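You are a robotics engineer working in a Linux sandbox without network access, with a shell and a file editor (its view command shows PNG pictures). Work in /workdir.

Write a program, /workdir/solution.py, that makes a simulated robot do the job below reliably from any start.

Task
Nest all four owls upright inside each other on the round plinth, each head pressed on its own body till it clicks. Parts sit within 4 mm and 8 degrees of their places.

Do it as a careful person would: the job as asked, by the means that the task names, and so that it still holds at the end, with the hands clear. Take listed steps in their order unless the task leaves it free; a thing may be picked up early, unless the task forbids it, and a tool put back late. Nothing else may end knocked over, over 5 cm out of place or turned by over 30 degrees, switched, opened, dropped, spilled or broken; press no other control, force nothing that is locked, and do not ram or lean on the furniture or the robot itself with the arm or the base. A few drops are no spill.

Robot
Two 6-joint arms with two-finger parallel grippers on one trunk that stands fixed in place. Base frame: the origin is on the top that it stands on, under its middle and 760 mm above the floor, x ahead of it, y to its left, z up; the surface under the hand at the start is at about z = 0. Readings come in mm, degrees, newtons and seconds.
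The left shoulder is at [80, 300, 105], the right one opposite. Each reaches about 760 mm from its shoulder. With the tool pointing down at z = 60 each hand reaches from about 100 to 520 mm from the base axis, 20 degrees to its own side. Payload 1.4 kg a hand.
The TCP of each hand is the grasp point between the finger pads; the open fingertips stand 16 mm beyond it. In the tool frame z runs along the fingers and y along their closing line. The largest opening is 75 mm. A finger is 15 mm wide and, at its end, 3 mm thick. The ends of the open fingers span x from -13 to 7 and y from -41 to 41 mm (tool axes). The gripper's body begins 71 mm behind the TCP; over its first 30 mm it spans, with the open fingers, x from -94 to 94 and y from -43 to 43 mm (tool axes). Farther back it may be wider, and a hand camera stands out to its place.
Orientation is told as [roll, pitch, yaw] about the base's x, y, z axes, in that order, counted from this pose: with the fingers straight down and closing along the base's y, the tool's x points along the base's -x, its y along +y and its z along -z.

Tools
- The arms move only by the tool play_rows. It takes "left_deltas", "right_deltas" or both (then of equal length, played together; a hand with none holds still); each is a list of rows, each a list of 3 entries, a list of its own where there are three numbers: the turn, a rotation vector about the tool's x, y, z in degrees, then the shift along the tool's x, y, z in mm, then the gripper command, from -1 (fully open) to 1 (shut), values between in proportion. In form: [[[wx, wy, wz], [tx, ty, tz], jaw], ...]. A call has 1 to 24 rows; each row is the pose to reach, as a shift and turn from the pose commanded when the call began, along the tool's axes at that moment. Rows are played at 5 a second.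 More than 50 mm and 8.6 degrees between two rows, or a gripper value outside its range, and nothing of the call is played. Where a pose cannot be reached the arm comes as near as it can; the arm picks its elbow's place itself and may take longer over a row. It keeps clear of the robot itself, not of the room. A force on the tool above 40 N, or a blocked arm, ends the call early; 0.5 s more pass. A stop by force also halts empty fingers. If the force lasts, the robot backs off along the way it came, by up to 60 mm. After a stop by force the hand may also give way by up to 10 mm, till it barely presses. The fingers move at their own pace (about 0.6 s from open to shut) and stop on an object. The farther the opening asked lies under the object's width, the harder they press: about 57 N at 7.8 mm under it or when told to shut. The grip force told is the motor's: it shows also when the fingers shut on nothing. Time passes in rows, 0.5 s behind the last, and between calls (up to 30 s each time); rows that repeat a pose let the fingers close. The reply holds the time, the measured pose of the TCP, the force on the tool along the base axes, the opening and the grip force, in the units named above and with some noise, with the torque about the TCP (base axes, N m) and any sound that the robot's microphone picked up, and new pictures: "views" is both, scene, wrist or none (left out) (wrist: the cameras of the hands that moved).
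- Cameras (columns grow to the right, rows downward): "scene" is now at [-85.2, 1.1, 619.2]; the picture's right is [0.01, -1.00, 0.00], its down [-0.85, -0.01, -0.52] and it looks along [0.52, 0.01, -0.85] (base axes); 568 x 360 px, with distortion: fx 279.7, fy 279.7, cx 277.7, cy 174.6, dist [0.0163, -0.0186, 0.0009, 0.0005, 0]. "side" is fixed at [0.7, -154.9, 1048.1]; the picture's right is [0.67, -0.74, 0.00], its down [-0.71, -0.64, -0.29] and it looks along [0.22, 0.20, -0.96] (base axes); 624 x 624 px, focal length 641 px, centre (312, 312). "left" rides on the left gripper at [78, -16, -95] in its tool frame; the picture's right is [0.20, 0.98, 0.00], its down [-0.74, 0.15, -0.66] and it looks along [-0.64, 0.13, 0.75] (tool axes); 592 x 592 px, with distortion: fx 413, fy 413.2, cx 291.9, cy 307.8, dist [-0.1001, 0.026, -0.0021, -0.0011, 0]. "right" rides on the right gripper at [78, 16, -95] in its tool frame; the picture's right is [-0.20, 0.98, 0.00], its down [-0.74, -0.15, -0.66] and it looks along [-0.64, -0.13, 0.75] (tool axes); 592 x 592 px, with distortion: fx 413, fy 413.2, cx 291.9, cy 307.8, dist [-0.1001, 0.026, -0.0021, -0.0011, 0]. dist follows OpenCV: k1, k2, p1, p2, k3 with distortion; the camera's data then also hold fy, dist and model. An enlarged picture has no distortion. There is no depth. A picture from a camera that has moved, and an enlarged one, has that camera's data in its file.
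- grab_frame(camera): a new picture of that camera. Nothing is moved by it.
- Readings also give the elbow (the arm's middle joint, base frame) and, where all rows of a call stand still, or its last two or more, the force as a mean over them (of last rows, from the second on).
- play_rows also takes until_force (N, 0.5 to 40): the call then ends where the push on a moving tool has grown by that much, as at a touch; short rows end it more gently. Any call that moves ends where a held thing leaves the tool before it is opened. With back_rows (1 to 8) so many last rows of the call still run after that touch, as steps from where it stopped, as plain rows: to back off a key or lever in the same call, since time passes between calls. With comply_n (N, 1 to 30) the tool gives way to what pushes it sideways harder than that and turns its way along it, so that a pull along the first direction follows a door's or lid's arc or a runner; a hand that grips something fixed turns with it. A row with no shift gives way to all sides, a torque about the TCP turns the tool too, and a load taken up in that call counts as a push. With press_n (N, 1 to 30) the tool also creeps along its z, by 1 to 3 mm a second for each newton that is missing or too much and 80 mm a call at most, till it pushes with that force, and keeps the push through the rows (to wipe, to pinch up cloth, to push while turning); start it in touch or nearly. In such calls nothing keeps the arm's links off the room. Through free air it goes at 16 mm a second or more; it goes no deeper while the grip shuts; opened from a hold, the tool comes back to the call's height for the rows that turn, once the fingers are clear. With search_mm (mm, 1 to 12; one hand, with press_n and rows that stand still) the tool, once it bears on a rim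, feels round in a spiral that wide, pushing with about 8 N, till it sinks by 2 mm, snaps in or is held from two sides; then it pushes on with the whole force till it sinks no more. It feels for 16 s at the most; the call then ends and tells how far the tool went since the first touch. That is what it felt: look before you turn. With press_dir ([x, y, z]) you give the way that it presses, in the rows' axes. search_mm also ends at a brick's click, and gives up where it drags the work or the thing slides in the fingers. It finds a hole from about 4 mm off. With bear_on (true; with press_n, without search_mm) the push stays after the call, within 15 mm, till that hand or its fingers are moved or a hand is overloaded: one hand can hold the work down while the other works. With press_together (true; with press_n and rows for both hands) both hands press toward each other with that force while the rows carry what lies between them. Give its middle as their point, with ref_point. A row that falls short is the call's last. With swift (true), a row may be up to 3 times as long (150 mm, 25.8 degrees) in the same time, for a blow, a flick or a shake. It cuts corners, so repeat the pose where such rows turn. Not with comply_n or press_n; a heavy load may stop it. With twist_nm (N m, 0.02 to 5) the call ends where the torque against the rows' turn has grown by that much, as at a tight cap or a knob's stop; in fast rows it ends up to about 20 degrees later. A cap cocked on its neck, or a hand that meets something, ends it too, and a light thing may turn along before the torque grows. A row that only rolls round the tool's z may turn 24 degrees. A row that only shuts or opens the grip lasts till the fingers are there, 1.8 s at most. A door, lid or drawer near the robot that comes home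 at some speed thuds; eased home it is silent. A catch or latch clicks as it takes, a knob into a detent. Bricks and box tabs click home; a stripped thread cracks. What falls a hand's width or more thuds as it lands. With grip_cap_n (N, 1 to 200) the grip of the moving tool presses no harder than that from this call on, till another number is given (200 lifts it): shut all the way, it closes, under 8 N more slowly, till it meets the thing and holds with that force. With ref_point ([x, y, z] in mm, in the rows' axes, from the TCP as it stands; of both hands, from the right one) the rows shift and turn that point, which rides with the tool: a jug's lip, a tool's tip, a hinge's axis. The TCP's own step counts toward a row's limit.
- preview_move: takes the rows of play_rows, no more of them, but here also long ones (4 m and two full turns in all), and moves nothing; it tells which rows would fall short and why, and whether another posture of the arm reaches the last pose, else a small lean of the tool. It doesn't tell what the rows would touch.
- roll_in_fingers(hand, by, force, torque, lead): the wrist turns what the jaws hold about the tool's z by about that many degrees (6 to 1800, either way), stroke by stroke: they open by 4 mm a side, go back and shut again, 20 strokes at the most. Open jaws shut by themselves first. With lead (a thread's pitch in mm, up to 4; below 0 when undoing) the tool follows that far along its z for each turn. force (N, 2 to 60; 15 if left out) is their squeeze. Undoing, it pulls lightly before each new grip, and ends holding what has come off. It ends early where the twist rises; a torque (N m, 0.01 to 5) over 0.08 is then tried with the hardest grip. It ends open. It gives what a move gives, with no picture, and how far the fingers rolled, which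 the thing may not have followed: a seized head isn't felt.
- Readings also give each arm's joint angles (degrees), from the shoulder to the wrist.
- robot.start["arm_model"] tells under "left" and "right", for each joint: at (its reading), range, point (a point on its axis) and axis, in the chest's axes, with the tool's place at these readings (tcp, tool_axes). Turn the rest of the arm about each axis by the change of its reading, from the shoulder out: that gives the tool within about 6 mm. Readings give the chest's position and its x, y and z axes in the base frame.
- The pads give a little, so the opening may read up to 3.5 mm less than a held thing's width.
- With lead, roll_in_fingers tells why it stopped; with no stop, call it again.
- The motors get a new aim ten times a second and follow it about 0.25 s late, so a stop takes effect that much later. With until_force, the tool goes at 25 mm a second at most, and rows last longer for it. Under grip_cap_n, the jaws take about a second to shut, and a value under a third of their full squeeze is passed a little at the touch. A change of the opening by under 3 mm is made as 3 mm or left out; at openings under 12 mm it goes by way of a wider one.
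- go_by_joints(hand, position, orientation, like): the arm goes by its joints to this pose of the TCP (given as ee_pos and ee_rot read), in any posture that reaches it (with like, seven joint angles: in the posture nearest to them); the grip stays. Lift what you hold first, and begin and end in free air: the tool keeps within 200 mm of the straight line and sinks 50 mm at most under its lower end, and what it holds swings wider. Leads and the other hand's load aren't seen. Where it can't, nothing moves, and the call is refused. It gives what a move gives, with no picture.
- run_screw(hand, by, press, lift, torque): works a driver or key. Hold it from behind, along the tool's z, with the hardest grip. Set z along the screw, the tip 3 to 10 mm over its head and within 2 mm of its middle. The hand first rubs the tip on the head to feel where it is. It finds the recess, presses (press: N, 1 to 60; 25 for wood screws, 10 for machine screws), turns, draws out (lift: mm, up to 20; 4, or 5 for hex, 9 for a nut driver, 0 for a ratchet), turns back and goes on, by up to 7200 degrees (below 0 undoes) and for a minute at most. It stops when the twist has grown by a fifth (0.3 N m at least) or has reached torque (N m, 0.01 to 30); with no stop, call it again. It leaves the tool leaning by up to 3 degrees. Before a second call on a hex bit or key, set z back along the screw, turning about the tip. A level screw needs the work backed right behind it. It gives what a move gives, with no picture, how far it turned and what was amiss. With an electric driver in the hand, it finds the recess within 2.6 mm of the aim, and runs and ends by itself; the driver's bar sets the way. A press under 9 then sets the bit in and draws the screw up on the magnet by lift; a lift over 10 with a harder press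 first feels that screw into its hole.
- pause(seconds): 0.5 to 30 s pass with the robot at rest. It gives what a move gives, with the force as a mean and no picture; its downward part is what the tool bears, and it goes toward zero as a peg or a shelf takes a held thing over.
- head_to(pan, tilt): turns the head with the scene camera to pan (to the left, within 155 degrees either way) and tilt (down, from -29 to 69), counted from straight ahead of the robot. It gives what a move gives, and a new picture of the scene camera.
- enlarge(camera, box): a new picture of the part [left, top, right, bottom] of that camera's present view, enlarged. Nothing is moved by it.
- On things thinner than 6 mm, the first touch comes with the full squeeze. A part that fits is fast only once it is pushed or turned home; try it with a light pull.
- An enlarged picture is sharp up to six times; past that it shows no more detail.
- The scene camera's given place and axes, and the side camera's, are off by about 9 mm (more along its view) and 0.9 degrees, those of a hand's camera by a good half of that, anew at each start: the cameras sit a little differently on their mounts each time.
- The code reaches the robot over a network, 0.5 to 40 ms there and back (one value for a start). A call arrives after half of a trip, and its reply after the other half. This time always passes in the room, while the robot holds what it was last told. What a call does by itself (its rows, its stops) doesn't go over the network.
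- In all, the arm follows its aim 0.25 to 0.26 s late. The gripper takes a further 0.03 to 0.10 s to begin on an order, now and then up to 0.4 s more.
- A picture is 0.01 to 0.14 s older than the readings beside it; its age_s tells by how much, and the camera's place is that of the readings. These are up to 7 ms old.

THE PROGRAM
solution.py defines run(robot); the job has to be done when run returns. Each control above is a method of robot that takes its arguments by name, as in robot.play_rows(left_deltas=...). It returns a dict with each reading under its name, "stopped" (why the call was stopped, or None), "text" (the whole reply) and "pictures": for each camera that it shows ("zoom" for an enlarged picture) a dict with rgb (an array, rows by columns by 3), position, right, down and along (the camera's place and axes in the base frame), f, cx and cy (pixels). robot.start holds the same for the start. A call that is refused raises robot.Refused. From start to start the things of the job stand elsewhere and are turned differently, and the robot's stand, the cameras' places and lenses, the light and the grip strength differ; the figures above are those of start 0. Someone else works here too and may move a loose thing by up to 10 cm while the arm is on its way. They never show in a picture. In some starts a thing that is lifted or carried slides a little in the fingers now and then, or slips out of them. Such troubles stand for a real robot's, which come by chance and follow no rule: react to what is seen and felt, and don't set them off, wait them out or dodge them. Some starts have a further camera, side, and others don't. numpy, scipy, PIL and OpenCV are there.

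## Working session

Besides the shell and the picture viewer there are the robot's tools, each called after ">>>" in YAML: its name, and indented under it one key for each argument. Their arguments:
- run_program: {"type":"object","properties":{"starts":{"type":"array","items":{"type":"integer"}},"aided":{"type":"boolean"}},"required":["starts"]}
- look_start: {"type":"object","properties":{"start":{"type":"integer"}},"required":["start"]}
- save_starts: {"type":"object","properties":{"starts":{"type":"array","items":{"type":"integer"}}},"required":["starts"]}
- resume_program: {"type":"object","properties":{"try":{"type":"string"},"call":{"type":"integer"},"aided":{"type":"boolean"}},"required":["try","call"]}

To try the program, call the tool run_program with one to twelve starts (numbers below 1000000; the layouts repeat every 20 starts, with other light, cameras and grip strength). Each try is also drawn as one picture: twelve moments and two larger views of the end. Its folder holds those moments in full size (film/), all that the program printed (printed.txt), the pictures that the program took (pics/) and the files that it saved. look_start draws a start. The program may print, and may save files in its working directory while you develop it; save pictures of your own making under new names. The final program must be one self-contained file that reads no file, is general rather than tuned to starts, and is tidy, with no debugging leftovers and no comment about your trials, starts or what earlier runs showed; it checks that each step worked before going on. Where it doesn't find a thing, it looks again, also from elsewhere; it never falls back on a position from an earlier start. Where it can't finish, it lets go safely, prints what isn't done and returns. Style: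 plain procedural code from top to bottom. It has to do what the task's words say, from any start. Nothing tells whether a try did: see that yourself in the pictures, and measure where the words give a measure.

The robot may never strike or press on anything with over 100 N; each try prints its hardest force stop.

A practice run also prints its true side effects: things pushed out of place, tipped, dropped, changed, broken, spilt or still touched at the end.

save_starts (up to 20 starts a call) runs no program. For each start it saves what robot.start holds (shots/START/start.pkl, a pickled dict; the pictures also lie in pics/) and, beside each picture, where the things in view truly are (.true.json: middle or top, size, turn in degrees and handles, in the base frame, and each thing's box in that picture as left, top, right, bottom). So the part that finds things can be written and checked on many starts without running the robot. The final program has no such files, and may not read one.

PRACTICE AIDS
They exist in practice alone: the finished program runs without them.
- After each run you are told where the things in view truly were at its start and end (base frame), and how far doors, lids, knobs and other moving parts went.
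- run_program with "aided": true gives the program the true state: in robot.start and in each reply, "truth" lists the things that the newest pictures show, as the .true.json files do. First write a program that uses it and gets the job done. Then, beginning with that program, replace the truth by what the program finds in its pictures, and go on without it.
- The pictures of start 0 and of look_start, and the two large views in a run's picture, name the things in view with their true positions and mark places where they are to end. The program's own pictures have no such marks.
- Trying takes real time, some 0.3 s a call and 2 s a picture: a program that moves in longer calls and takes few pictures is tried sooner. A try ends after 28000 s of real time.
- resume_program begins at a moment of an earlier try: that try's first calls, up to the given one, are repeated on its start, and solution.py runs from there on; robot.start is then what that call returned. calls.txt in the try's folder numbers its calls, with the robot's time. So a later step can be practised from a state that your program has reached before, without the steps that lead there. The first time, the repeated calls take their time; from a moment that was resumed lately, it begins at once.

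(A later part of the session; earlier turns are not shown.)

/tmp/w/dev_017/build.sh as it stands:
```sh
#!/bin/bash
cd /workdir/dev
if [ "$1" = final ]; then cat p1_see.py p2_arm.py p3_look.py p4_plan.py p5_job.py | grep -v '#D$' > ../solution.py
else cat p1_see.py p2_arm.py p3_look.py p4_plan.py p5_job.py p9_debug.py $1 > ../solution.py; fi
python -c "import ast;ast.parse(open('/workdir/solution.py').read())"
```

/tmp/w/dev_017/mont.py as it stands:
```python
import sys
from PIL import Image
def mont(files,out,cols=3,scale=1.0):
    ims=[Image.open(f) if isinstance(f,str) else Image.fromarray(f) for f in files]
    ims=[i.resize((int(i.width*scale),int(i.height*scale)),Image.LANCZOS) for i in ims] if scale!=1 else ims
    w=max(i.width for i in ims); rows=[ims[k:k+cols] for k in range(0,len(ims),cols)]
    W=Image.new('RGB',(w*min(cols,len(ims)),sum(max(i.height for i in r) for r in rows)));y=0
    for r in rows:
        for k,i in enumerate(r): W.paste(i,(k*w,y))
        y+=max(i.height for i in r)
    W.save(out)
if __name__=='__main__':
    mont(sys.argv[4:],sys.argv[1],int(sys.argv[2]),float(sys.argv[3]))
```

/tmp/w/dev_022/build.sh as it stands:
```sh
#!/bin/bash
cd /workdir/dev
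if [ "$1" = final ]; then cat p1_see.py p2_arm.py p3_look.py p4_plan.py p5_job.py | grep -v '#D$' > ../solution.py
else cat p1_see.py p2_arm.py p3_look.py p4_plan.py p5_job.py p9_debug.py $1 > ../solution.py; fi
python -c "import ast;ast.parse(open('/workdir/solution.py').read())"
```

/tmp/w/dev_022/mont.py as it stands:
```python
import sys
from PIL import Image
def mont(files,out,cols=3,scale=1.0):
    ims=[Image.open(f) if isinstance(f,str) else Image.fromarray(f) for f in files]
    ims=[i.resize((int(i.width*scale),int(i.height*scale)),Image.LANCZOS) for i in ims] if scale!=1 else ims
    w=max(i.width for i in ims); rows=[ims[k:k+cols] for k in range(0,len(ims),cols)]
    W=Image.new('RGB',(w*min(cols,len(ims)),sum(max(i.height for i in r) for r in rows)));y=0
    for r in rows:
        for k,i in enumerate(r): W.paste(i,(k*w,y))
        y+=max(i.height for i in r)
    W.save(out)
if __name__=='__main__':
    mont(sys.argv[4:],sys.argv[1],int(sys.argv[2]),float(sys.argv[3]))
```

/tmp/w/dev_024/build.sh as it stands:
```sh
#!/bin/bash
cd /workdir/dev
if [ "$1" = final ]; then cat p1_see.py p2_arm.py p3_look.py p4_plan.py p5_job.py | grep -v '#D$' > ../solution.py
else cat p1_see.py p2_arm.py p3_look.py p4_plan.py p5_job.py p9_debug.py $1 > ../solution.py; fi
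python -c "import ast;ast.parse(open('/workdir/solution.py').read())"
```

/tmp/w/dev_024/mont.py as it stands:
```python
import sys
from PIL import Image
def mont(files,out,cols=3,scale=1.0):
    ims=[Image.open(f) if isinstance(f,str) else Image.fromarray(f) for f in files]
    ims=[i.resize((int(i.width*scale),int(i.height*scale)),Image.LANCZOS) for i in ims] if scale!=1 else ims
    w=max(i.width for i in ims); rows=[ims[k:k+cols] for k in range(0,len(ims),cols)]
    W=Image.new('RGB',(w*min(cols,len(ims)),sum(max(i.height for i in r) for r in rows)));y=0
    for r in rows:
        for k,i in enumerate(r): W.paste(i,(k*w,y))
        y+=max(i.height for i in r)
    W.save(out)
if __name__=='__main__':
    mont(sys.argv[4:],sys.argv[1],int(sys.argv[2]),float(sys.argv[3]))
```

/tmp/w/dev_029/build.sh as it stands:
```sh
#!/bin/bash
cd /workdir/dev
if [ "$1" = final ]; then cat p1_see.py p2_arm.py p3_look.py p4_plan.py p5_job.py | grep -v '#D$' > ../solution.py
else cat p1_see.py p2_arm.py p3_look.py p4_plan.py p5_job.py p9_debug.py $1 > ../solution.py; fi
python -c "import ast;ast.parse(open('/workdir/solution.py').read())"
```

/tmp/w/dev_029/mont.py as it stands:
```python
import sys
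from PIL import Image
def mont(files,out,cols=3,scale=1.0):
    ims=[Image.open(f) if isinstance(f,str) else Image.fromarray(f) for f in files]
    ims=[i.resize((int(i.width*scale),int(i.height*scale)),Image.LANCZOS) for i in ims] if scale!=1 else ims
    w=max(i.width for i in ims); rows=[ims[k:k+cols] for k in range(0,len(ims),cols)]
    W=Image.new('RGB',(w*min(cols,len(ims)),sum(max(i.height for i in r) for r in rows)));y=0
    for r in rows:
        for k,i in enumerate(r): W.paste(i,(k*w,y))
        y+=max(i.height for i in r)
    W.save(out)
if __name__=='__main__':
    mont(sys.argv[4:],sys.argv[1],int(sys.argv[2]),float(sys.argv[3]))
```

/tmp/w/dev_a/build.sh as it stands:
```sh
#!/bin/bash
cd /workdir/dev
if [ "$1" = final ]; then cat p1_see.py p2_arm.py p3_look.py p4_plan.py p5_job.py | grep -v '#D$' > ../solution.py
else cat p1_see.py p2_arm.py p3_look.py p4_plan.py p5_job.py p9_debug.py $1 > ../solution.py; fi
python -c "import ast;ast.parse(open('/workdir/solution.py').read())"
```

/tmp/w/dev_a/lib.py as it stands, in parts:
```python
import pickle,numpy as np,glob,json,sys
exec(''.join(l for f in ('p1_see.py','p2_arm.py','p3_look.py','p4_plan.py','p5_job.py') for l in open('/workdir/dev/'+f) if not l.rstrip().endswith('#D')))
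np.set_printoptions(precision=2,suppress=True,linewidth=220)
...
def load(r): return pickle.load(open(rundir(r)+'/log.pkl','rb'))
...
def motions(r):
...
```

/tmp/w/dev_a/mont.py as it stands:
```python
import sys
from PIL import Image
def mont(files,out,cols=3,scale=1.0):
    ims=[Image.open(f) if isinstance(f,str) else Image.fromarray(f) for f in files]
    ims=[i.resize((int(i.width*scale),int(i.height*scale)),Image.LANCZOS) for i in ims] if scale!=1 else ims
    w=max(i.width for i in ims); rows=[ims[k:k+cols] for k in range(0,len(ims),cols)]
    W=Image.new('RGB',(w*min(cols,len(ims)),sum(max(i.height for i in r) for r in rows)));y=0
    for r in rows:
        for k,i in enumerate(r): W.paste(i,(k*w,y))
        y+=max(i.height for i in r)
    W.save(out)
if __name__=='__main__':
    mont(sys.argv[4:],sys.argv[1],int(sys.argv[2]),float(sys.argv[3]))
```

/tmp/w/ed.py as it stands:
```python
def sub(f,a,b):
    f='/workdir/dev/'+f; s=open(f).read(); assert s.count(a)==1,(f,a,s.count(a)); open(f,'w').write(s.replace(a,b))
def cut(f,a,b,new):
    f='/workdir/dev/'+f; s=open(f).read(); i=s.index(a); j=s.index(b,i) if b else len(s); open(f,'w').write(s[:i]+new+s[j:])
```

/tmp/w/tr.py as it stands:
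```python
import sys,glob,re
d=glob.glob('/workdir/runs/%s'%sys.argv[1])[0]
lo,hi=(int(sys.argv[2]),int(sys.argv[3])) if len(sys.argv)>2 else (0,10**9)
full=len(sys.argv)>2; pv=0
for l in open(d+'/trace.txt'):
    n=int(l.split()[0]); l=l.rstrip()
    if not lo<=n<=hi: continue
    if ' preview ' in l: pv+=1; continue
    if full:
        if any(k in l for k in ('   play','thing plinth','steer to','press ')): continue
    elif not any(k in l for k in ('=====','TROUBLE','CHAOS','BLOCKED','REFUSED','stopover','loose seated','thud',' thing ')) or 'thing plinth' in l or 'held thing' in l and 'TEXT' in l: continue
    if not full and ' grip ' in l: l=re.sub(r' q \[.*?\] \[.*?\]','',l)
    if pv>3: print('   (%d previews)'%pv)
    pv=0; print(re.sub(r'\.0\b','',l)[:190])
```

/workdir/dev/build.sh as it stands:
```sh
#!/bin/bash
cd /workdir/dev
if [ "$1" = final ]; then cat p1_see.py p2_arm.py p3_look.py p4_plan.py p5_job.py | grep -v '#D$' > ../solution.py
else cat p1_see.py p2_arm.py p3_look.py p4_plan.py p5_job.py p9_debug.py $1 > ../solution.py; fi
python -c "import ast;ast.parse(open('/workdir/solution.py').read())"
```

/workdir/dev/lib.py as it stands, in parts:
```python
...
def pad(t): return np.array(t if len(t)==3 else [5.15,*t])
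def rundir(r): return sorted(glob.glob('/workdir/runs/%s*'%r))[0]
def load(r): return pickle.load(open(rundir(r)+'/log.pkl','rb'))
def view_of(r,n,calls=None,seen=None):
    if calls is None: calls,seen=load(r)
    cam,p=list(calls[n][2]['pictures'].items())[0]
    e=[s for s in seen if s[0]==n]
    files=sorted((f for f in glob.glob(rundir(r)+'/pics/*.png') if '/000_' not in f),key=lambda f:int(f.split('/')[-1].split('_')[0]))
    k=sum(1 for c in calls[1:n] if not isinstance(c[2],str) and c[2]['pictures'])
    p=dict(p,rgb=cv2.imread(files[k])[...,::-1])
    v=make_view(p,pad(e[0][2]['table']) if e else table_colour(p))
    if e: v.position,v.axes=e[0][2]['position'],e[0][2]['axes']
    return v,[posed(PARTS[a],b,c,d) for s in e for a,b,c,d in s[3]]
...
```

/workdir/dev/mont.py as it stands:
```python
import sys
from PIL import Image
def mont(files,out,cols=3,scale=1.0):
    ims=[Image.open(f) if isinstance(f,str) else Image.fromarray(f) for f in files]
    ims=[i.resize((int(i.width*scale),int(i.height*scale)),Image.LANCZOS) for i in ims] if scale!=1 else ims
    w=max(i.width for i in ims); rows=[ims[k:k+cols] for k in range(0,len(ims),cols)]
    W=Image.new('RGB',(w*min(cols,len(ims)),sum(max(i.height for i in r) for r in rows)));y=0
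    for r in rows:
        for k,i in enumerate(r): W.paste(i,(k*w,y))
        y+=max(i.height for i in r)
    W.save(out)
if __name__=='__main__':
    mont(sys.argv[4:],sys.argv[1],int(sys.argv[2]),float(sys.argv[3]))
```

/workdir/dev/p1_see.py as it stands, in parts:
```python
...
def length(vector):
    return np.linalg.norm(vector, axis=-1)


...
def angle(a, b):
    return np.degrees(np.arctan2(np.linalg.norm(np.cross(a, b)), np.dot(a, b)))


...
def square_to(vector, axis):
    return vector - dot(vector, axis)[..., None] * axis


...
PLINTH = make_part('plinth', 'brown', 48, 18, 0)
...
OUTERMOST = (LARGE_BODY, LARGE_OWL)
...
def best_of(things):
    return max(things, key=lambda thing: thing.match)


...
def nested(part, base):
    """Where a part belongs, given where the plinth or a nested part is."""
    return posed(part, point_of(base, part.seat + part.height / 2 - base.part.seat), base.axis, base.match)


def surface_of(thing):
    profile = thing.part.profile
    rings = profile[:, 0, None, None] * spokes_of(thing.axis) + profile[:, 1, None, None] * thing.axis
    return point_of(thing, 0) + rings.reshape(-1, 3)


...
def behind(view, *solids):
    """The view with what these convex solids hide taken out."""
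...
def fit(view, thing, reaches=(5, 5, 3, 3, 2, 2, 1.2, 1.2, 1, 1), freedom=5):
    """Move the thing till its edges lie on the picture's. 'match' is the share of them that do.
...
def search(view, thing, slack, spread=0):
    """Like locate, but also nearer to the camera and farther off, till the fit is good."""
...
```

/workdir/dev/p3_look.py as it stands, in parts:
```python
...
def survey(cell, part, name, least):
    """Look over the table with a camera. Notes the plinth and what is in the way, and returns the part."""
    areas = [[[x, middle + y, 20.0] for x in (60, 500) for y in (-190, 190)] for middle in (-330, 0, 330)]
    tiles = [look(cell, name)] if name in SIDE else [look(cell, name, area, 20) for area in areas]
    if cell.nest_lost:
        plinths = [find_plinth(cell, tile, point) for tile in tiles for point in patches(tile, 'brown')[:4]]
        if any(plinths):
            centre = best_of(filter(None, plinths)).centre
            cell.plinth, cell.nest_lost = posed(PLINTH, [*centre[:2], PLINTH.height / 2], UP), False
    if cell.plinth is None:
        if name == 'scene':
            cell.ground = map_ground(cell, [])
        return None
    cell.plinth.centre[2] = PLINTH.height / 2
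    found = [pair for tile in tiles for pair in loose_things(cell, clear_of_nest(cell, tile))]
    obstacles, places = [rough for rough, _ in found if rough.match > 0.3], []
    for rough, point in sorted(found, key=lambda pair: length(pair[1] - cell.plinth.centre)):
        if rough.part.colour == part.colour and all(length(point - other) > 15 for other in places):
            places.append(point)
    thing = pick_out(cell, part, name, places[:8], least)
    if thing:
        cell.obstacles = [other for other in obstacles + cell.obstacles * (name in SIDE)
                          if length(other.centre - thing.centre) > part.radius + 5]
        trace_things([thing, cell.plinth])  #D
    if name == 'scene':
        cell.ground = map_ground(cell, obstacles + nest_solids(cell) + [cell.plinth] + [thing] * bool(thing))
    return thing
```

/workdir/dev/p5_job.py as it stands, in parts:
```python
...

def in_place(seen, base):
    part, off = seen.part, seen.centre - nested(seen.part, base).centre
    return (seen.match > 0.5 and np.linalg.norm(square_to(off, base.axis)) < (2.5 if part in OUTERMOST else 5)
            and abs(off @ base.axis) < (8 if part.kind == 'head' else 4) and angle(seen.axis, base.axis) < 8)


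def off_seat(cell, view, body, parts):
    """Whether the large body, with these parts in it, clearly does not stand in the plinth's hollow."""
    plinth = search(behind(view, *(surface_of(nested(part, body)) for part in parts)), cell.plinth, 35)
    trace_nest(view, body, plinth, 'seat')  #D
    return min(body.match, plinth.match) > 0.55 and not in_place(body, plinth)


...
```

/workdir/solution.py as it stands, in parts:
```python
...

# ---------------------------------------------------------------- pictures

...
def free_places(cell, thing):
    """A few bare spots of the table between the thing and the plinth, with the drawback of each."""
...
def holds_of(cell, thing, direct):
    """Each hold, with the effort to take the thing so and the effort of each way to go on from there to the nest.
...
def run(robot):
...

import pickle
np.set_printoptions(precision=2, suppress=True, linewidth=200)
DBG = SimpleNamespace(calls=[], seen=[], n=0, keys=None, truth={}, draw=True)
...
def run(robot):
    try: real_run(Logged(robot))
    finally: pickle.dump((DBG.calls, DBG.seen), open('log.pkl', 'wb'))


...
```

```bash
cd /workdir; for s in 23 37 40 46; do echo "== $s"; grep -E "=====|TROUBLE|CHAOS| seat " runs/033_start$s/trace.txt | sed 's/base \[.*//' | awk '/ seat /{ if ($0 !~ /tilt [01]\./) print; next } {print}' | cut -c1-130; done
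```

```text
== 23
0 ===== large body 0.00
55 ===== medium body 51.30
181 CHAOS askew [3.8 -4.2 0.0]
184    seat foot 14.8 off [3.0 -2.4] tilt 3.7 m 0.97 0.92 
184 ===== small body 127.90
247    seat foot 14.2 off [2.6 1.2] tilt 2.2 m 0.97 0.92 
247 ===== baby 178.60
453    seat foot 14.3 off [2.6 1.2] tilt 2.1 m 0.97 0.90 
499 CHAOS askew [-5.4 -2.4 0.0]
502    seat foot 16.3 off [-7.1 -3.4] tilt 7.9 m 0.98 0.88 
502 TROUBLE the large body stands askew
508    seat foot 16.3 off [-7.1 -3.5] tilt 7.9 m 0.98 0.91 
573 ===== small head 452.10
649 ===== medium head 519.50
772 CHAOS askew [-4.4 -5.7 0.0]
775    seat foot 16.3 off [-4.4 -6.7] tilt 7.9 m 0.96 0.91 
775 TROUBLE the large body stands askew
781    seat foot 16.5 off [-4.5 -6.7] tilt 7.9 m 0.77 0.93 
825 ===== large head 649.60
947 CHAOS askew [1.3 5.9 0.0]
950    seat foot 13.8 off [1.2 3.3] tilt 2.8 m 0.92 0.93 
== 37
8 ===== large body 8.10
61 ===== medium body 73.80
162 CHAOS askew [-2.9 4.2 0.0]
165    seat foot 14.5 off [-1.3 2.6] tilt 2.4 m 0.97 0.87 
165 ===== small body 159.70
219    seat foot 14.5 off [-1.4 2.8] tilt 2.8 m 0.97 0.88 
219 ===== baby 212.00
236 TROUBLE the baby is not where it was
246 TROUBLE no grip reaches the baby
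384 TROUBLE the fingers do not get round the baby
482    seat foot 14.6 off [-1.4 2.7] tilt 2.7 m 0.97 0.88 
529 CHAOS askew [-0.5 -4.6 0.0]
532    seat foot 14.7 off [-1.3 -3.0] tilt 2.3 m 0.97 0.94 
532 ===== small head 480.40
678 ===== medium head 590.70
824 CHAOS askew [-5.8 -5.5 0.0]
827    seat foot 17.2 off [-7.0 -5.6] tilt 8.8 m 0.89 0.86 
827 TROUBLE the large body stands askew
833    seat foot 17.6 off [-7.1 -5.5] tilt 8.9 m 0.74 0.92 
890 ===== large head 722.00
1034 CHAOS askew [-0.3 5.6 0.0]
== 40
0 ===== large body 0.00
33 TROUBLE the right arm stopped: stopped in row 5 (right hand): the held thing left the tool; the commanded pose is now the measu
91 ===== medium body 88.90
144    seat foot 13.8 off [1.2 0.7] tilt 8.9 m 0.93 0.40 
201 CHAOS askew [-4.8 1.9 0.0]
204    seat foot 15.5 off [-2.7 2.0] tilt 10.6 m 0.91 0.42 
204 ===== small body 176.50
251    seat foot 12.9 off [-3.0 2.3] tilt 10.7 m 0.92 0.43 
251 ===== baby 216.70
307    seat foot 14.5 off [-3.3 0.5] tilt 2.8 m 0.97 0.93 
328 TROUBLE the right arm stopped: stopped in row 5 (right hand): the held thing left the tool; the commanded pose is now the meas
337    seat foot 16.5 off [-6.8 -1.9] tilt 7.5 m 0.97 0.84 
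337 TROUBLE the large body stands askew
344    seat foot 16.2 off [-6.5 -3.3] tilt 7.4 m 0.90 0.89 
404 ===== small head 325.90
421 TROUBLE the small head is not where it was
495 ===== medium head 399.50
631 CHAOS askew [-5.4 -2.0 0.0]
634    seat foot 15.2 off [-3.7 -2.2] tilt 3.9 m 0.97 0.89 
634 TROUBLE the large body stands askew
641    seat foot 15.3 off [-3.8 -2.2] tilt 3.8 m 0.76 0.93 
660 TROUBLE the right arm stopped: stopped in row 5 (right hand): the held thing left the tool; the commanded pose is now the meas
669    seat foot 15.9 off [-4.6 -3.3] tilt 5.7 m 0.95 0.90 
669 TROUBLE the large body stands askew
676    seat foot 16.0 off [-4.6 -3.3] tilt 5.7 m 0.76 0.93 
732 ===== large head 595.50
763 TROUBLE the left arm stopped: stopped in row 9 (left hand): the held thing left the tool; the commanded pose is now the measur
799 TROUBLE the left arm stopped: out of reach
1050 CHAOS askew [-2.2 -3.9 0.0]
== 46
0 ===== large body 0.00
59 ===== medium body 57.20
206 CHAOS askew [-6.4 -2.7 0.0]
209    seat foot 16.1 off [-6.6 -2.6] tilt 7.8 m 0.98 0.84 
209 TROUBLE the large body stands askew
216    seat foot 16.1 off [-6.6 -2.7] tilt 7.5 m 0.99 0.89 
259 ===== small body 206.70
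331 ===== baby 263.00
432 CHAOS askew [2.2 6.8 0.0]
435    seat foot 16.3 off [2.8 7.2] tilt 7.8 m 0.99 0.92 
435 TROUBLE the large body stands askew
442    seat foot 16.3 off [2.8 7.3] tilt 7.7 m 0.98 0.96 
494 TROUBLE no grip reaches the baby
505 ===== small head 399.70
591 ===== medium head 472.60
739 CHAOS askew [1.2 4.7 0.0]
742 ===== large head 581.80
887 CHAOS askew [3.3 3.6 0.0]
```

```bash
cd /workdir; python /tmp/w/tr.py 033_start37 219 400 | grep -v "spot\|lead\|follow\|held\|pinch" | cut -c1-200; echo; python /tmp/w/tr.py 033_start46 480 505| cut -c1-200; echo;  python /tmp/w/tr.py 033_start40 755 900 | grep -v "spot\|lead\|follow\|pinch" | cut -c1-200
```

```text
219    seat foot 14.5 off [-1.4 2.8] tilt 2.8 m 0.97 0.88 base [245.8 46.4 9.8] [-0.00 0.06]
219    inspect seated 1 foot 21 off [0.55 -0.54] tilt 0 m 1.00 0.97 base [245 49.8 39.2] [0.03 0.02]
219 ===== baby 212.00
227   thing baby [235 -177 26] tilt 0 m 0.94 true [240, -172, 30] 0
229 grip right cost -0.6 + 0.1 lean 12 q [35 -12 133 47 91 5] [62 26 82 60 90 2]  [244.3 49.4 63.7] [0.00 0.00 1.00]
232    again baby [243.5 -168.2 31] [-0.03 0.01 1.00] m 0.95
236 TROUBLE the baby is not where it was
246   thing baby [300 -116 17] tilt 93 m 0.95 true [298, -119, 20] 93
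246 TROUBLE no grip reaches the baby
251   thing baby [300 -116 17] tilt 93 m 0.93 true [298, -119, 20] 93
255 grip right cost 8 + 27.7 lean 76 q [40 36 85 75 94 -4] [17 6 127 57 99 -42] stopover [259.6 -300.6 12.5] [0.50 0.87 -0.00]
258    again baby [299.5 -116 19.6] [0.68 0.73 -0.04] m 0.95
291 down at [2 1.5 -2] [1.5, 1.6, 7.7]
305   thing baby [258 -288 17] tilt 93 m 0.85 true [261, -298, 12] 93
307 grip right cost 1 + 10.5 lean 64 q [24 20 117 68 107 -28] [75 -20 157 -9 90 0] stopover [139.3 -2.5 22.6] [0.06 0.21 0.98]
310    again baby [263.4 -297.7 8.4] [0.52 0.84 -0.15] m 0.80
312 grip right cost 0.8 + 26.8 lean 90 q [17 0 132 51 100 -41] [71 -2 131 51 90 -19] stopover [140 -120 12.5] [0.00 1.00 0.00]
315    again baby [264.6 -298.5 10.8] [0.52 0.85 -0.05] m 0.80
348 down at [1 0.9 -1.7] [-0.2, 1.3, 10.1]
362   thing baby [148 -135 17] tilt 94 m 0.89 true [140, -129, 12] 93
364 grip right cost 4.5 + 5.9 lean 57 q [73 32 105 80 99 -11] [60 -6 139 -10 90 0]  [259.2 47.5 65.7] [0.00 -0.00 1.00]
367    again baby [140.4 -121.9 8] [-0.04 0.98 0.19] m 0.91
384 TROUBLE the fingers do not get round the baby
394   thing baby [140 -122 17] tilt 95 m 0.93 true [140, -129, 12] 93
396 grip left cost 5.3 + 13 lean -44 q [75 10 131 -11 76 -12] [3 33 102 74 62 41] stopover [300.1 180.1 22] [-0.06 -0.06 1.00]
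399    again baby [129.5 -143.1 24.8] [0.03 0.99 -0.10] m 0.84

481    nest foot 21.4 off [-0.54 -0.36] tilt 1.5 m 0.88 0.92 base [300.9 -25 15.4] [-0.04 -0.04]
486    nest foot 13.8 off [-1 -0.8] tilt 0.5 m 0.87 0.93 base [300.5 -25.3 14.7] [-0.04 -0.04]
494    seat foot 13.5 off [-0.89 -0.76] tilt 0.4 m 0.99 0.91 base [303.8 -23.8 10.5] [-0.05 -0.04]
494    inspect seated 0 foot 29.1 off [-2.2 -4.8] tilt 0 m 0.85 0.99 base [301.5 -25.5 38.9] [-0.05 -0.03]
494    loose seated 0 foot 29.1 off [-2.2 -4.8] tilt 0 m 0.85 0.99 base [301.5 -25.5 38.9] [-0.05 -0.03]
494 TROUBLE no grip reaches the baby
505    seat foot 13.4 off [-0.87 -0.73] tilt 0.2 m 0.98 0.90 base [303.3 -23.9 10.6] [-0.05 -0.03]
505    inspect seated 1 foot 25.3 off [-0.6 -3.2] tilt 0 m 0.81 0.98 base [301.1 -25.5 38.9] [-0.05 -0.03]
505 ===== small head 399.70

763 TEXT ['heard: thud', 'stopped in row 9 (left hand): the held thing left the tool; the commanded pose is now the measured one']
763 TROUBLE the left arm stopped: stopped in row 9 (left hand): the held thing left the tool; the commanded pose is now the measured one
776   thing large head [24 108 34] tilt 89 m 0.94 true [16, 103, 29] 90
779 grip left cost 4.8 + 27.7 lean 104 q [87 -14 136 52 70 -29] [64 -17 138 51 78 -55] stopover [139.6 119.4 29] [-0.50 -0.87 0.00]
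782    again large head [8 85.4 34.2] [-0.55 -0.83 0.06] m 0.83
   (4 previews)
788 grip left cost 7.1 + 30.5 lean 123 q [82 -27 147 37 58 -32] [84 27 93 40 116 49] stopover [160 -140 29] [0.87 -0.50 -0.00]
791    again large head [15.1 79.1 34] [-0.54 -0.84 0.07] m 0.94
799 TEXT ["left hand out of reach, approached as far as the arm can: row 1 (row 1: the arm would meet the robot's body; short by 4 mm and 1 degrees)"]
799 TROUBLE the left arm stopped: out of reach
816    seat foot 14.1 off [-1 -1.1] tilt 0.2 m 0.97 0.92 base [308.1 -13.6 3.3] [0.01 0.08]
816    inspect seated 0 foot 57 off [-0.10 0.17] tilt 0 m 0.00 0.97 base [307.2 -12.3 32.4] [0.00 0.08]
816    loose seated 0 foot 51.6 off [-16.2 -43.2] tilt 86.2 m 0.09 0.97 base [307.2 -12.3 32.4] [0.00 0.08]
826   thing large head [25 47 32] tilt 133 m 0.79 true [16, 79, 28] 134
829 grip right cost 5.1 + 30.5 lean -138 q [84 36 79 73 61 -21] [89 17 126 68 119 -38] stopover [180 -160 27.9] [0.70 -0.70 -0.11]
832    again large head [37.1 61.9 25.8] [-0.16 -0.73 -0.67] m 0.69
   (7 previews)
841 grip right cost 4.3 + 30.7 lean -130 q [79 41 75 75 52 -39] [23 16 126 65 59 45] stopover [160 -120 29] [-0.87 0.50 0.00]
844    again large head [35.1 62.4 24.7] [-0.16 -0.73 -0.67] m 0.78
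860 held [7.2 -0.1 16.4] [0.77 -0.02 0.64] open 57.20
871 down at [-0 1 0.3] [1.1, -2.2, 6]
887   thing large head [173 -124 33] tilt 101 m 0.77 true [155, -116, 29] 102
   (8 previews)
897 grip right cost 2 + 19.5 lean 76 q [86 -4 136 54 115 -60] [60 -24 159 -3 78 -10] stopover [180.6 -37.9 27.2] [0.12 0.43 0.89]
```

```bash
cd /workdir/runs; python /workdir/dev/mont.py /tmp/w/m.png 4 0.6 033_start40/v144.jpg 033_start40/v204.jpg 033_start46/v49[0-9].jpg 033_start37/v23[0-9].jpg 033_start37/v24[0-6].jpg; ls 033_start46/v49[0-9].jpg 033_start37/v23[0-9].jpg 033_start37/v24[0-6].jpg
```

```text
033_start37/v232.jpg
033_start37/v236.jpg
033_start37/v246.jpg
033_start46/v494.jpg
```

View /tmp/w/m.png

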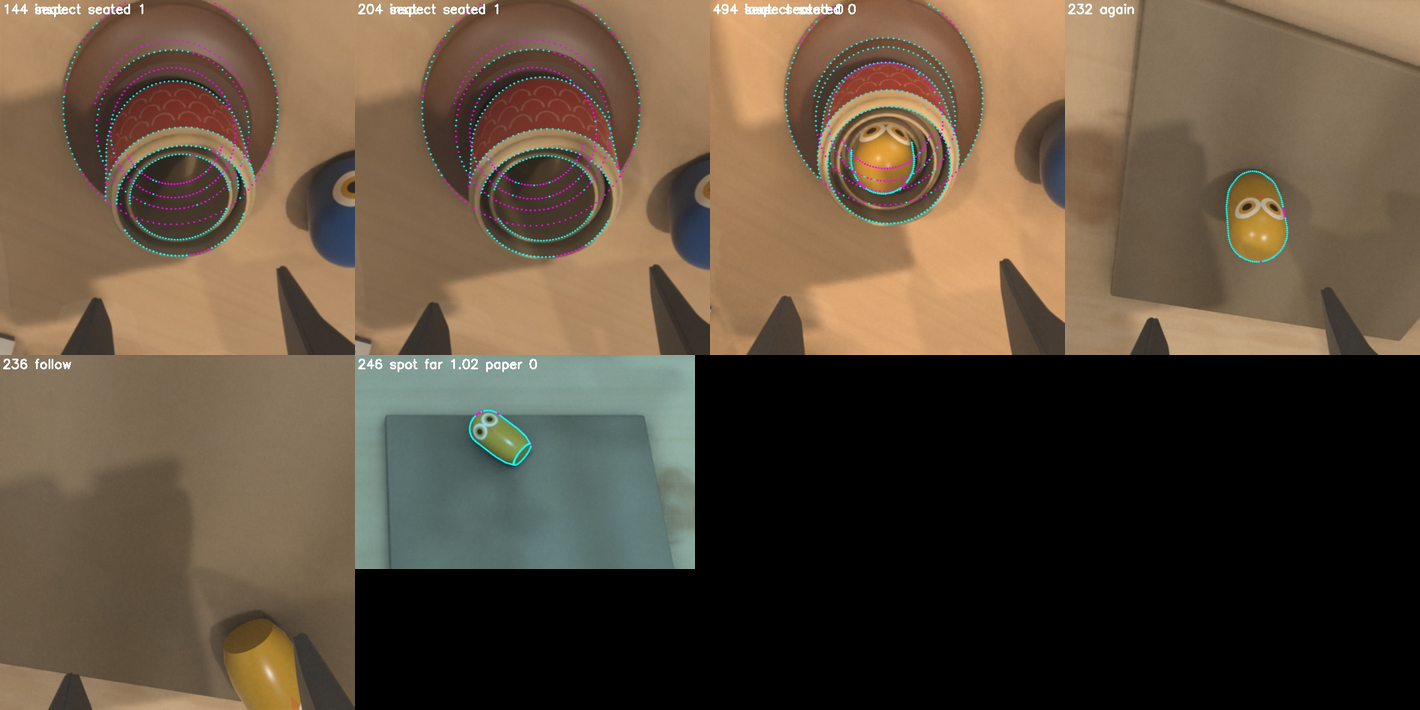

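```bash
cat > /tmp/w/replay.py <<'E'
# usage: exec this with RUN, STOP set; leaves cell (state at the time call STOP+1 was attempted or hook raised)
import pickle,glob,cv2,os,sys
d=glob.glob('/workdir/runs/%s*'%RUN)[0]; calls,_=pickle.load(open(d+'/log.pkl','rb'))
src=open(d+'/solution.py').read(); src=src[:src.index('\nimport pickle')]
src=''.join(l for l in src.splitlines(True) if not l.rstrip().endswith('#D')); exec(src)
np.set_printoptions(precision=2,suppress=True,linewidth=220)
files=sorted((f for f in glob.glob(d+'/pics/*.png') if '/000_' not in f),key=lambda f:int(f.split('/')[-1].split('_')[0]))
class Halt(BaseException): pass
class Replay:
    class Refused(Exception): pass
    def __init__(s):
        s.n=0;s.k=0;r=calls[0][2]; s.start=dict(r,pictures={c:dict(p,rgb=cv2.imread(d+'/pics/000_%s.png'%c)[...,::-1]) for c,p in r['pictures'].items()})
    def __getattr__(s,name):
        def call(**k):
            if s.n>=STOP: raise Halt()
            s.n+=1; nm,kk,r=calls[s.n]; assert nm==name,(s.n,nm,name)
            if isinstance(r,str): raise s.Refused(r)
            pics={}
            for c,p in r['pictures'].items(): pics[c]=dict(p,rgb=cv2.imread(files[s.k])[...,::-1]); s.k+=1
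            return dict(r,pictures=pics)
        return call
_begin,_choose=begin,choose_grip
LAST={}
def begin(robot): LAST['cell']=_begin(robot); return LAST['cell']
def choose_grip(cell,thing): LAST['thing']=thing; return _choose(cell,thing)
try: run(Replay())
except Halt: pass
cell,thing=LAST['cell'],LAST.get('thing')
E
cat > /tmp/w/e2.py <<'E'
RUN,STOP='033_start37',246
exec(open('/tmp/w/replay.py').read())
print(thing.centre,thing.axis,[(o.part.name,o.centre.round()) for o in cell.obstacles])
print(free_places(cell,thing))
for h in holds_of(cell,thing,False):
    if not h.taking.min()==np.inf: print(h.hand,h.lean,h.taking.min(),h.onward.min())
cv2.imwrite('/tmp/w/m.png',cv2.resize(np.hstack([np.uint8(cell.cameras['scene'].rgb[...,::-1]),np.uint8(cell.ground*80)[...,None].repeat(3,2)]),None,fx=1.2,fy=1.2))
E
cd /tmp/w; time python e2.py
```

```text
small body: something is in the way of the left handTraceback (most recent call last):
  File "<string>", line 1798, in nest_part
  File "<string>", line 1736, in find_loose
  File "<string>", line 1295, in park
  File "<string>", line 1273, in travel
Trouble: something is in the way of the left hand

During handling of the above exception, another exception occurred:

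Traceback (most recent call last):
  File "/tmp/w/e2.py", line 2, in <module>
    exec(open('/tmp/w/replay.py').read())
    ~~~~^^^^^^^^^^^^^^^^^^^^^^^^^^^^^^^^^
  File "<string>", line 26, in <module>
  File "<string>", line 1837, in run
  File "<string>", line 1823, in nest_part
  File "<string>", line 1768, in recover
  File "<string>", line 1295, in park
  File "<string>", line 1270, in travel
  File "<string>", line 622, in can_pass
  File "<string>", line 16, in call
AssertionError: (122, 'enlarge', 'preview_move')

real	0m41.644s
user	0m41.010s
sys	0m0.680s
```

View /tmp/w/m.png

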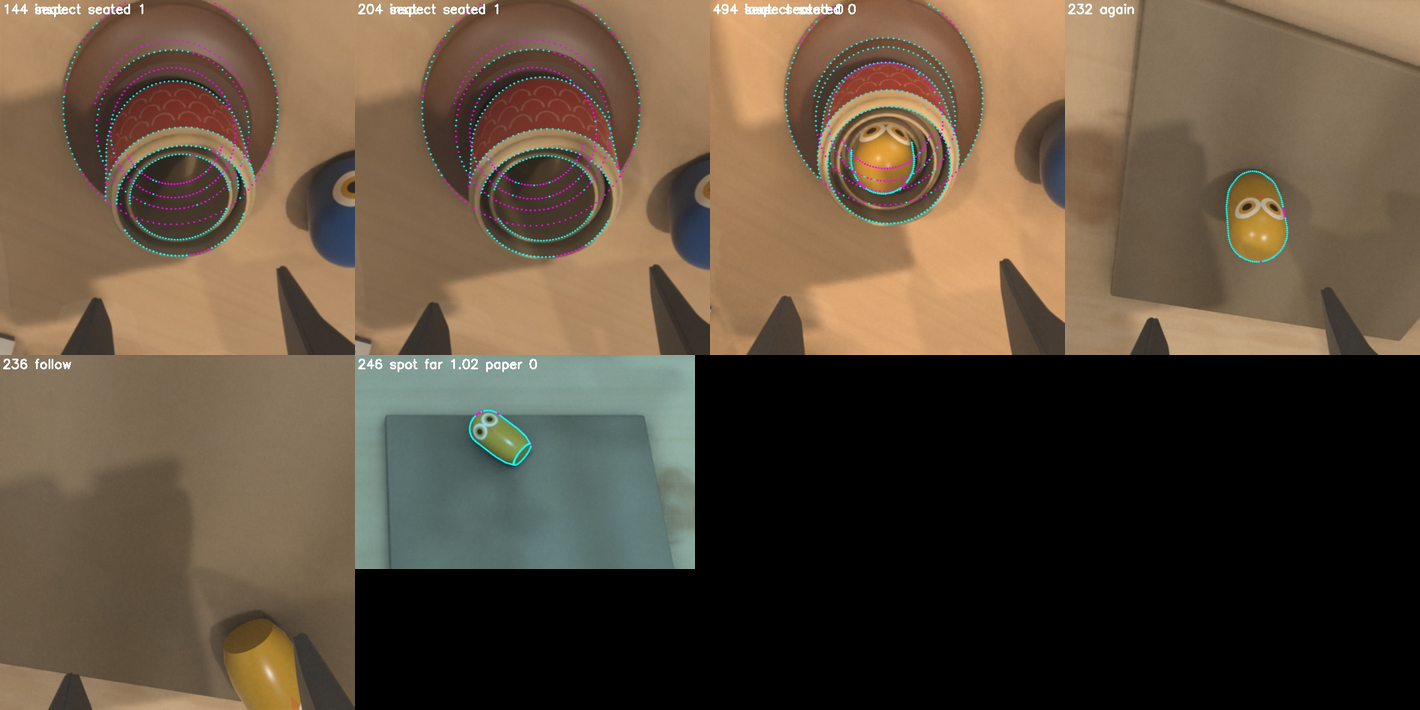

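```bash
cd /tmp/w; python - <<'E'
s=open('/tmp/w/replay.py').read()
a=s.index("src=open"); b=s.index("np.set_print")
s=s[:a]+"""src=open(d+'/solution.py').read(); mark="open('log.pkl', 'wb'))"
trace=trace_seen=trace_nest=trace_things=lambda *a,**k:None
exec(src[:src.index('\\nimport pickle')]+src[src.index(mark)+len(mark):])
"""+s[b:]
open('/tmp/w/replay.py','w').write(s)
E
time python e2.py
```

```text
baby: the baby is not where it was
baby: no grip reaches the baby
[ 299.94 -115.53   16.98] [ 0.71  0.7  -0.05] [('baby', array([ 285., -120.,   28.])), ('small head', array([ 288., -110.,   28.])), ('small head', array([ 196., -414.,   29.])), ('medium head', array([ 206., -422.,   33.])), ('large head', array([ 510., -268.,   35.])), ('large head', array([500., -55.,  40.])), ('baby', array([ 285., -119.,   28.])), ('small head', array([146., 244.,  28.])), ('small head', array([196., 188.,  24.])), ('medium head', array([191., 184.,  27.])), ('large head', array([ 508., -268.,   36.])), ('large head', array([503., -60.,  40.])), ('small head', array([146., 244.,  27.])), ('small head', array([195., 186.,  28.])), ('medium head', array([191., 184.,  27.])), ('medium head', array([407., 537.,  36.])), ('large head', array([235., 347.,  36.]))]
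(array([[ 140.,    0.,    0.],
       [ 300.,  180.,    0.],
       [ 360.,  160.,    0.],
       [ 340.,  220.,    0.],
       [ 140.,  100.,    0.],
       [ 360.,    0.,    0.],
       [ 260., -300.,    0.],
       [ 380.,  260.,    0.]]), array([0.  , 0.71, 1.38, 1.64, 1.74, 1.84, 2.52, 2.65]))
real	1m11.415s
user	1m11.079s
sys	0m0.519s
```

View /tmp/w/m.png

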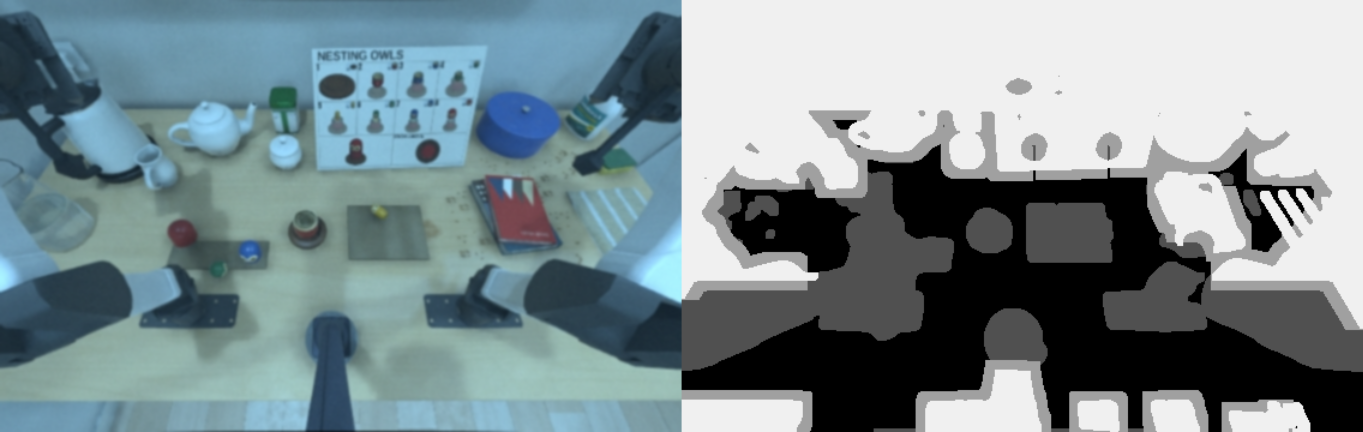

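```bash
cd /workdir/dev; python - <<'E'
exec(open('/tmp/w/ed.py').read())
sub('p3_look.py',"if length(other.centre - thing.centre) > part.radius + 5]","if length((other.centre - thing.centre)[:2]) > part.radius + 0.7 * other.part.radius]")
cut('p5_job.py',"def in_place(","def off_seat(",'''def in_place(seen, base):
    part, off = seen.part, seen.centre - nested(seen.part, base).centre
    aside = 2.5 if part in OUTERMOST else 7 if part.kind == 'baby' else 5
    return (seen.match > 0.5 and length(square_to(off, base.axis)) < aside
            and abs(off @ base.axis) < (8 if part.kind in ('head', 'baby') else 4) and angle(seen.axis, base.axis) < 8)


''')
sub('p5_job.py',"""    plinth = search(behind(view, *(surface_of(nested(part, body)) for part in parts)), cell.plinth, 35)
""","""    view = behind(view, *(surface_of(nested(part, body)) for part in parts))
    plinth = best_of([fit(view, nested(PLINTH, body)), search(view, cell.plinth, 35)])
""")
E
awk '$1>=362 && $1<=386' ../runs/033_start37/trace.txt | cut -c1-200; python - <<'E'
exec(open('/workdir/dev/lib.py').read())
for m in motions('033_start37'):
    if 370<=m.n<=385: print(m.n,(m.a1-m.q1).round(1),m.rep['right_wrist_force'],m.rep['right_ee_pos'])
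E
cd ../runs/033_start37; ls v3[6-9]*; python /workdir/dev/mont.py /tmp/w/m.png 4 0.6 v367.jpg v37[0-9].jpg
```

```text
362    spot far 1.04 paper 0 baby [155.8 -139.6 -5.7] [0.04 1.00 -0.07] m 0.89
362    lead 0.89
362   thing baby [148.0 -135.0 17.0] tilt 94 m 0.89 true [140.0, -129.0, 12.0] 93
362   thing plinth [259.0 47.0 9.0] tilt 0 m 0.00 true [250.0, 60.0, 9.0] 0
364 grip right cost 4.5 + 5.9 lean 57 q [73.0 32.0 105.0 80.0 99.0 -11.0] [60.0 -6.0 139.0 -10.0 90.0 0.0]  [259.2 47.5 65.7] [0.00 -0.00 1.00]
367    again baby [140.4 -121.9 8.0] [-0.04 0.98 0.19] m 0.91
371    follow baby [138.4 -121.1 10.7] [-0.01 1.00 -0.08] m 0.94
374    follow baby [137.8 -122.7 10.7] [-0.02 1.00 -0.01] m 0.94
384 pinch miss [0.2 -0.2 -4.5]
384 TROUBLE the fingers do not get round the baby
370 [ 0.3  0.2  0.4 -0.4 -0.2 -0.2] [-0.9, -2.1, 0.7] [140.6, -111.3, 64.2]
372 [ 0.2  0.8 -0.6  0.6  0.2  0.2] [-0.7, -2.6, -0.1] [139.0, -106.0, 49.8]
373 [-0.   0.6  0.1 -0.3  0.3 -0.1] [1.2, 0.8, 0.2] [137.4, -107.4, 28.9]
375 [ 0.2  1.1  0.1 -0.6  0.4  0.2] [0.2, -2.4, 2.1] [138.0, -109.6, 21.6]
376 [-0.   1.  -0.  -0.6  0.2  0.1] [0.2, -0.3, 1.2] [137.8, -109.6, 21.7]
377 [-0.   1.   0.1 -0.9  0.1  0.1] [0.4, -0.6, 2.4] [137.6, -109.4, 22.0]
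378 [-0.   1.2  0.2 -1.   0.1 -0. ] [0.0, -2.2, 3.7] [137.3, -109.2, 21.8]
379 [-0.   1.5  0.1 -1.   0.1 -0. ] [-0.2, -1.5, 5.2] [137.3, -109.2, 21.8]
380 [-0.   1.6  0.  -1.1  0.  -0. ] [0.3, -0.8, 5.3] [137.3, -109.2, 21.8]
381 [-0.1  1.5  0.3 -1.5 -0.1 -0. ] [0.6, -1.6, 3.5] [137.2, -109.0, 22.1]
382 [-0.1  1.5  0.5 -1.9  0.4  0.1] [0.3, 0.0, 5.9] [137.4, -108.9, 23.1]
383 [ 0.1  1.9  0.4 -1.8  0.3  0.2] [0.8, -0.8, 7.3] [137.4, -108.8, 23.2]
384 [ 0.1  1.8  0.4 -2.   0.1  0.1] [0.7, 0.3, 6.5] [137.6, -109.0, 23.6]
v362.jpg
v367.jpg
v371.jpg
v374.jpg
v394.jpg
v399.jpg
```

View /tmp/w/m.png

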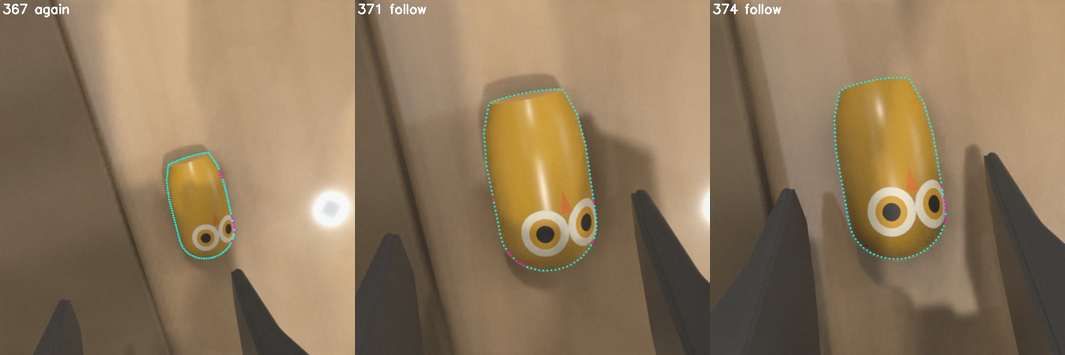

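```bash
cd /workdir/dev; ./build.sh final; wc ../solution.py; awk 'length>120 {print FILENAME": "FNR": "length": "$0}' p[1-5]*.py | grep -v '#D$'; python -m pyflakes ../solution.py 2>&1 | head; python - <<'E'
import ast,re
s=open('/workdir/solution.py').read(); t=ast.parse(s)
for n in t.body:
    names=[n.name] if isinstance(n,(ast.FunctionDef,ast.ClassDef)) else [x.id for tg in getattr(n,'targets',[]) for x in ast.walk(tg) if isinstance(x,ast.Name)]
    for nm in names:
        if len(re.findall(r'\b'+nm+r'\b',s))<2: print('unused',nm)
E
```

```text
 1846 11609 90096 ../solution.py
p1_see.py: 330: 122:     inside = np.maximum(inside, np.roll(np.clip(-0.6 - 1.25 * lines[..., 0], 0, 0.5), narrow, 1))    # paint in deep shade
p4_plan.py: 102: 123:     upper_arm = ARM_BASE + 20 * out + shares * UPPER_ARM * (out * np.sin(angles[..., 1:2]) + UP * np.cos(angles[..., 1:2]))
p4_plan.py: 199: 125:     room = np.min([length((spots - other.centre)[:, :2]) - other.part.radius for other in cell.obstacles + [cell.plinth]], 0)
p4_plan.py: 201: 122:     drawbacks = (4 * dark + 40 * dark * (1 - dark) + 20 * np.mean(around == CLUTTER, (1, 2)) + shortfall(room, 45, 85, 14)
p4_plan.py: 245: 123:             onward = nesting_effort(cell, hand, held) + ((lean - 18) / 16) ** 2 + (0 if nests_from(part, lean) else np.inf)
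p4_plan.py: 247: 122:                                          taking=grip_effort(cell, hand, thing, held, spokes_of(thing.axis)[::4]) + end_on,
p4_plan.py: 262: 128:         hold.ends = np.vstack([hold.ends[0], positions[k].reshape(-1, 3)]), np.vstack([hold.ends[1], axes[k].reshape(-1, 3, 3)])
p4_plan.py: 283: 124:         if (id(hold), way) not in known and not can_come_down(cell, hold.hand, tool_for(thing, hold.held, closing), margin):
p4_plan.py: 289: 123:             return SimpleNamespace(hand=hold.hand, held=hold.held, closing=closing, effort=hold.taking[way], margin=margin,
p5_job.py: 14: 122:     stages = [first] + [raised(hand, at, max(0, *(least - lowest(at)))) for at in joint_path(hand, first, last, pace - 3)]
p5_job.py: 76: 126:         seen = max([seen] + [recognise(view, thing.part, point, 30) for point in patches(view, thing.part.colour)], key=merit)
p5_job.py: 286: 126:         if leeway(joint_angles(hand, *over)) < 1 or not can_pass(cell, hand, [above(hand, over, safe - release_level(held))]):
p5_job.py: 416: 123:         view = behind(view, surface_of(seen)[surface_of(seen)[:, 2] > seen.centre[2] + 5]) if part.kind == 'baby' else view
python3.13: No module named pyflakes
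```

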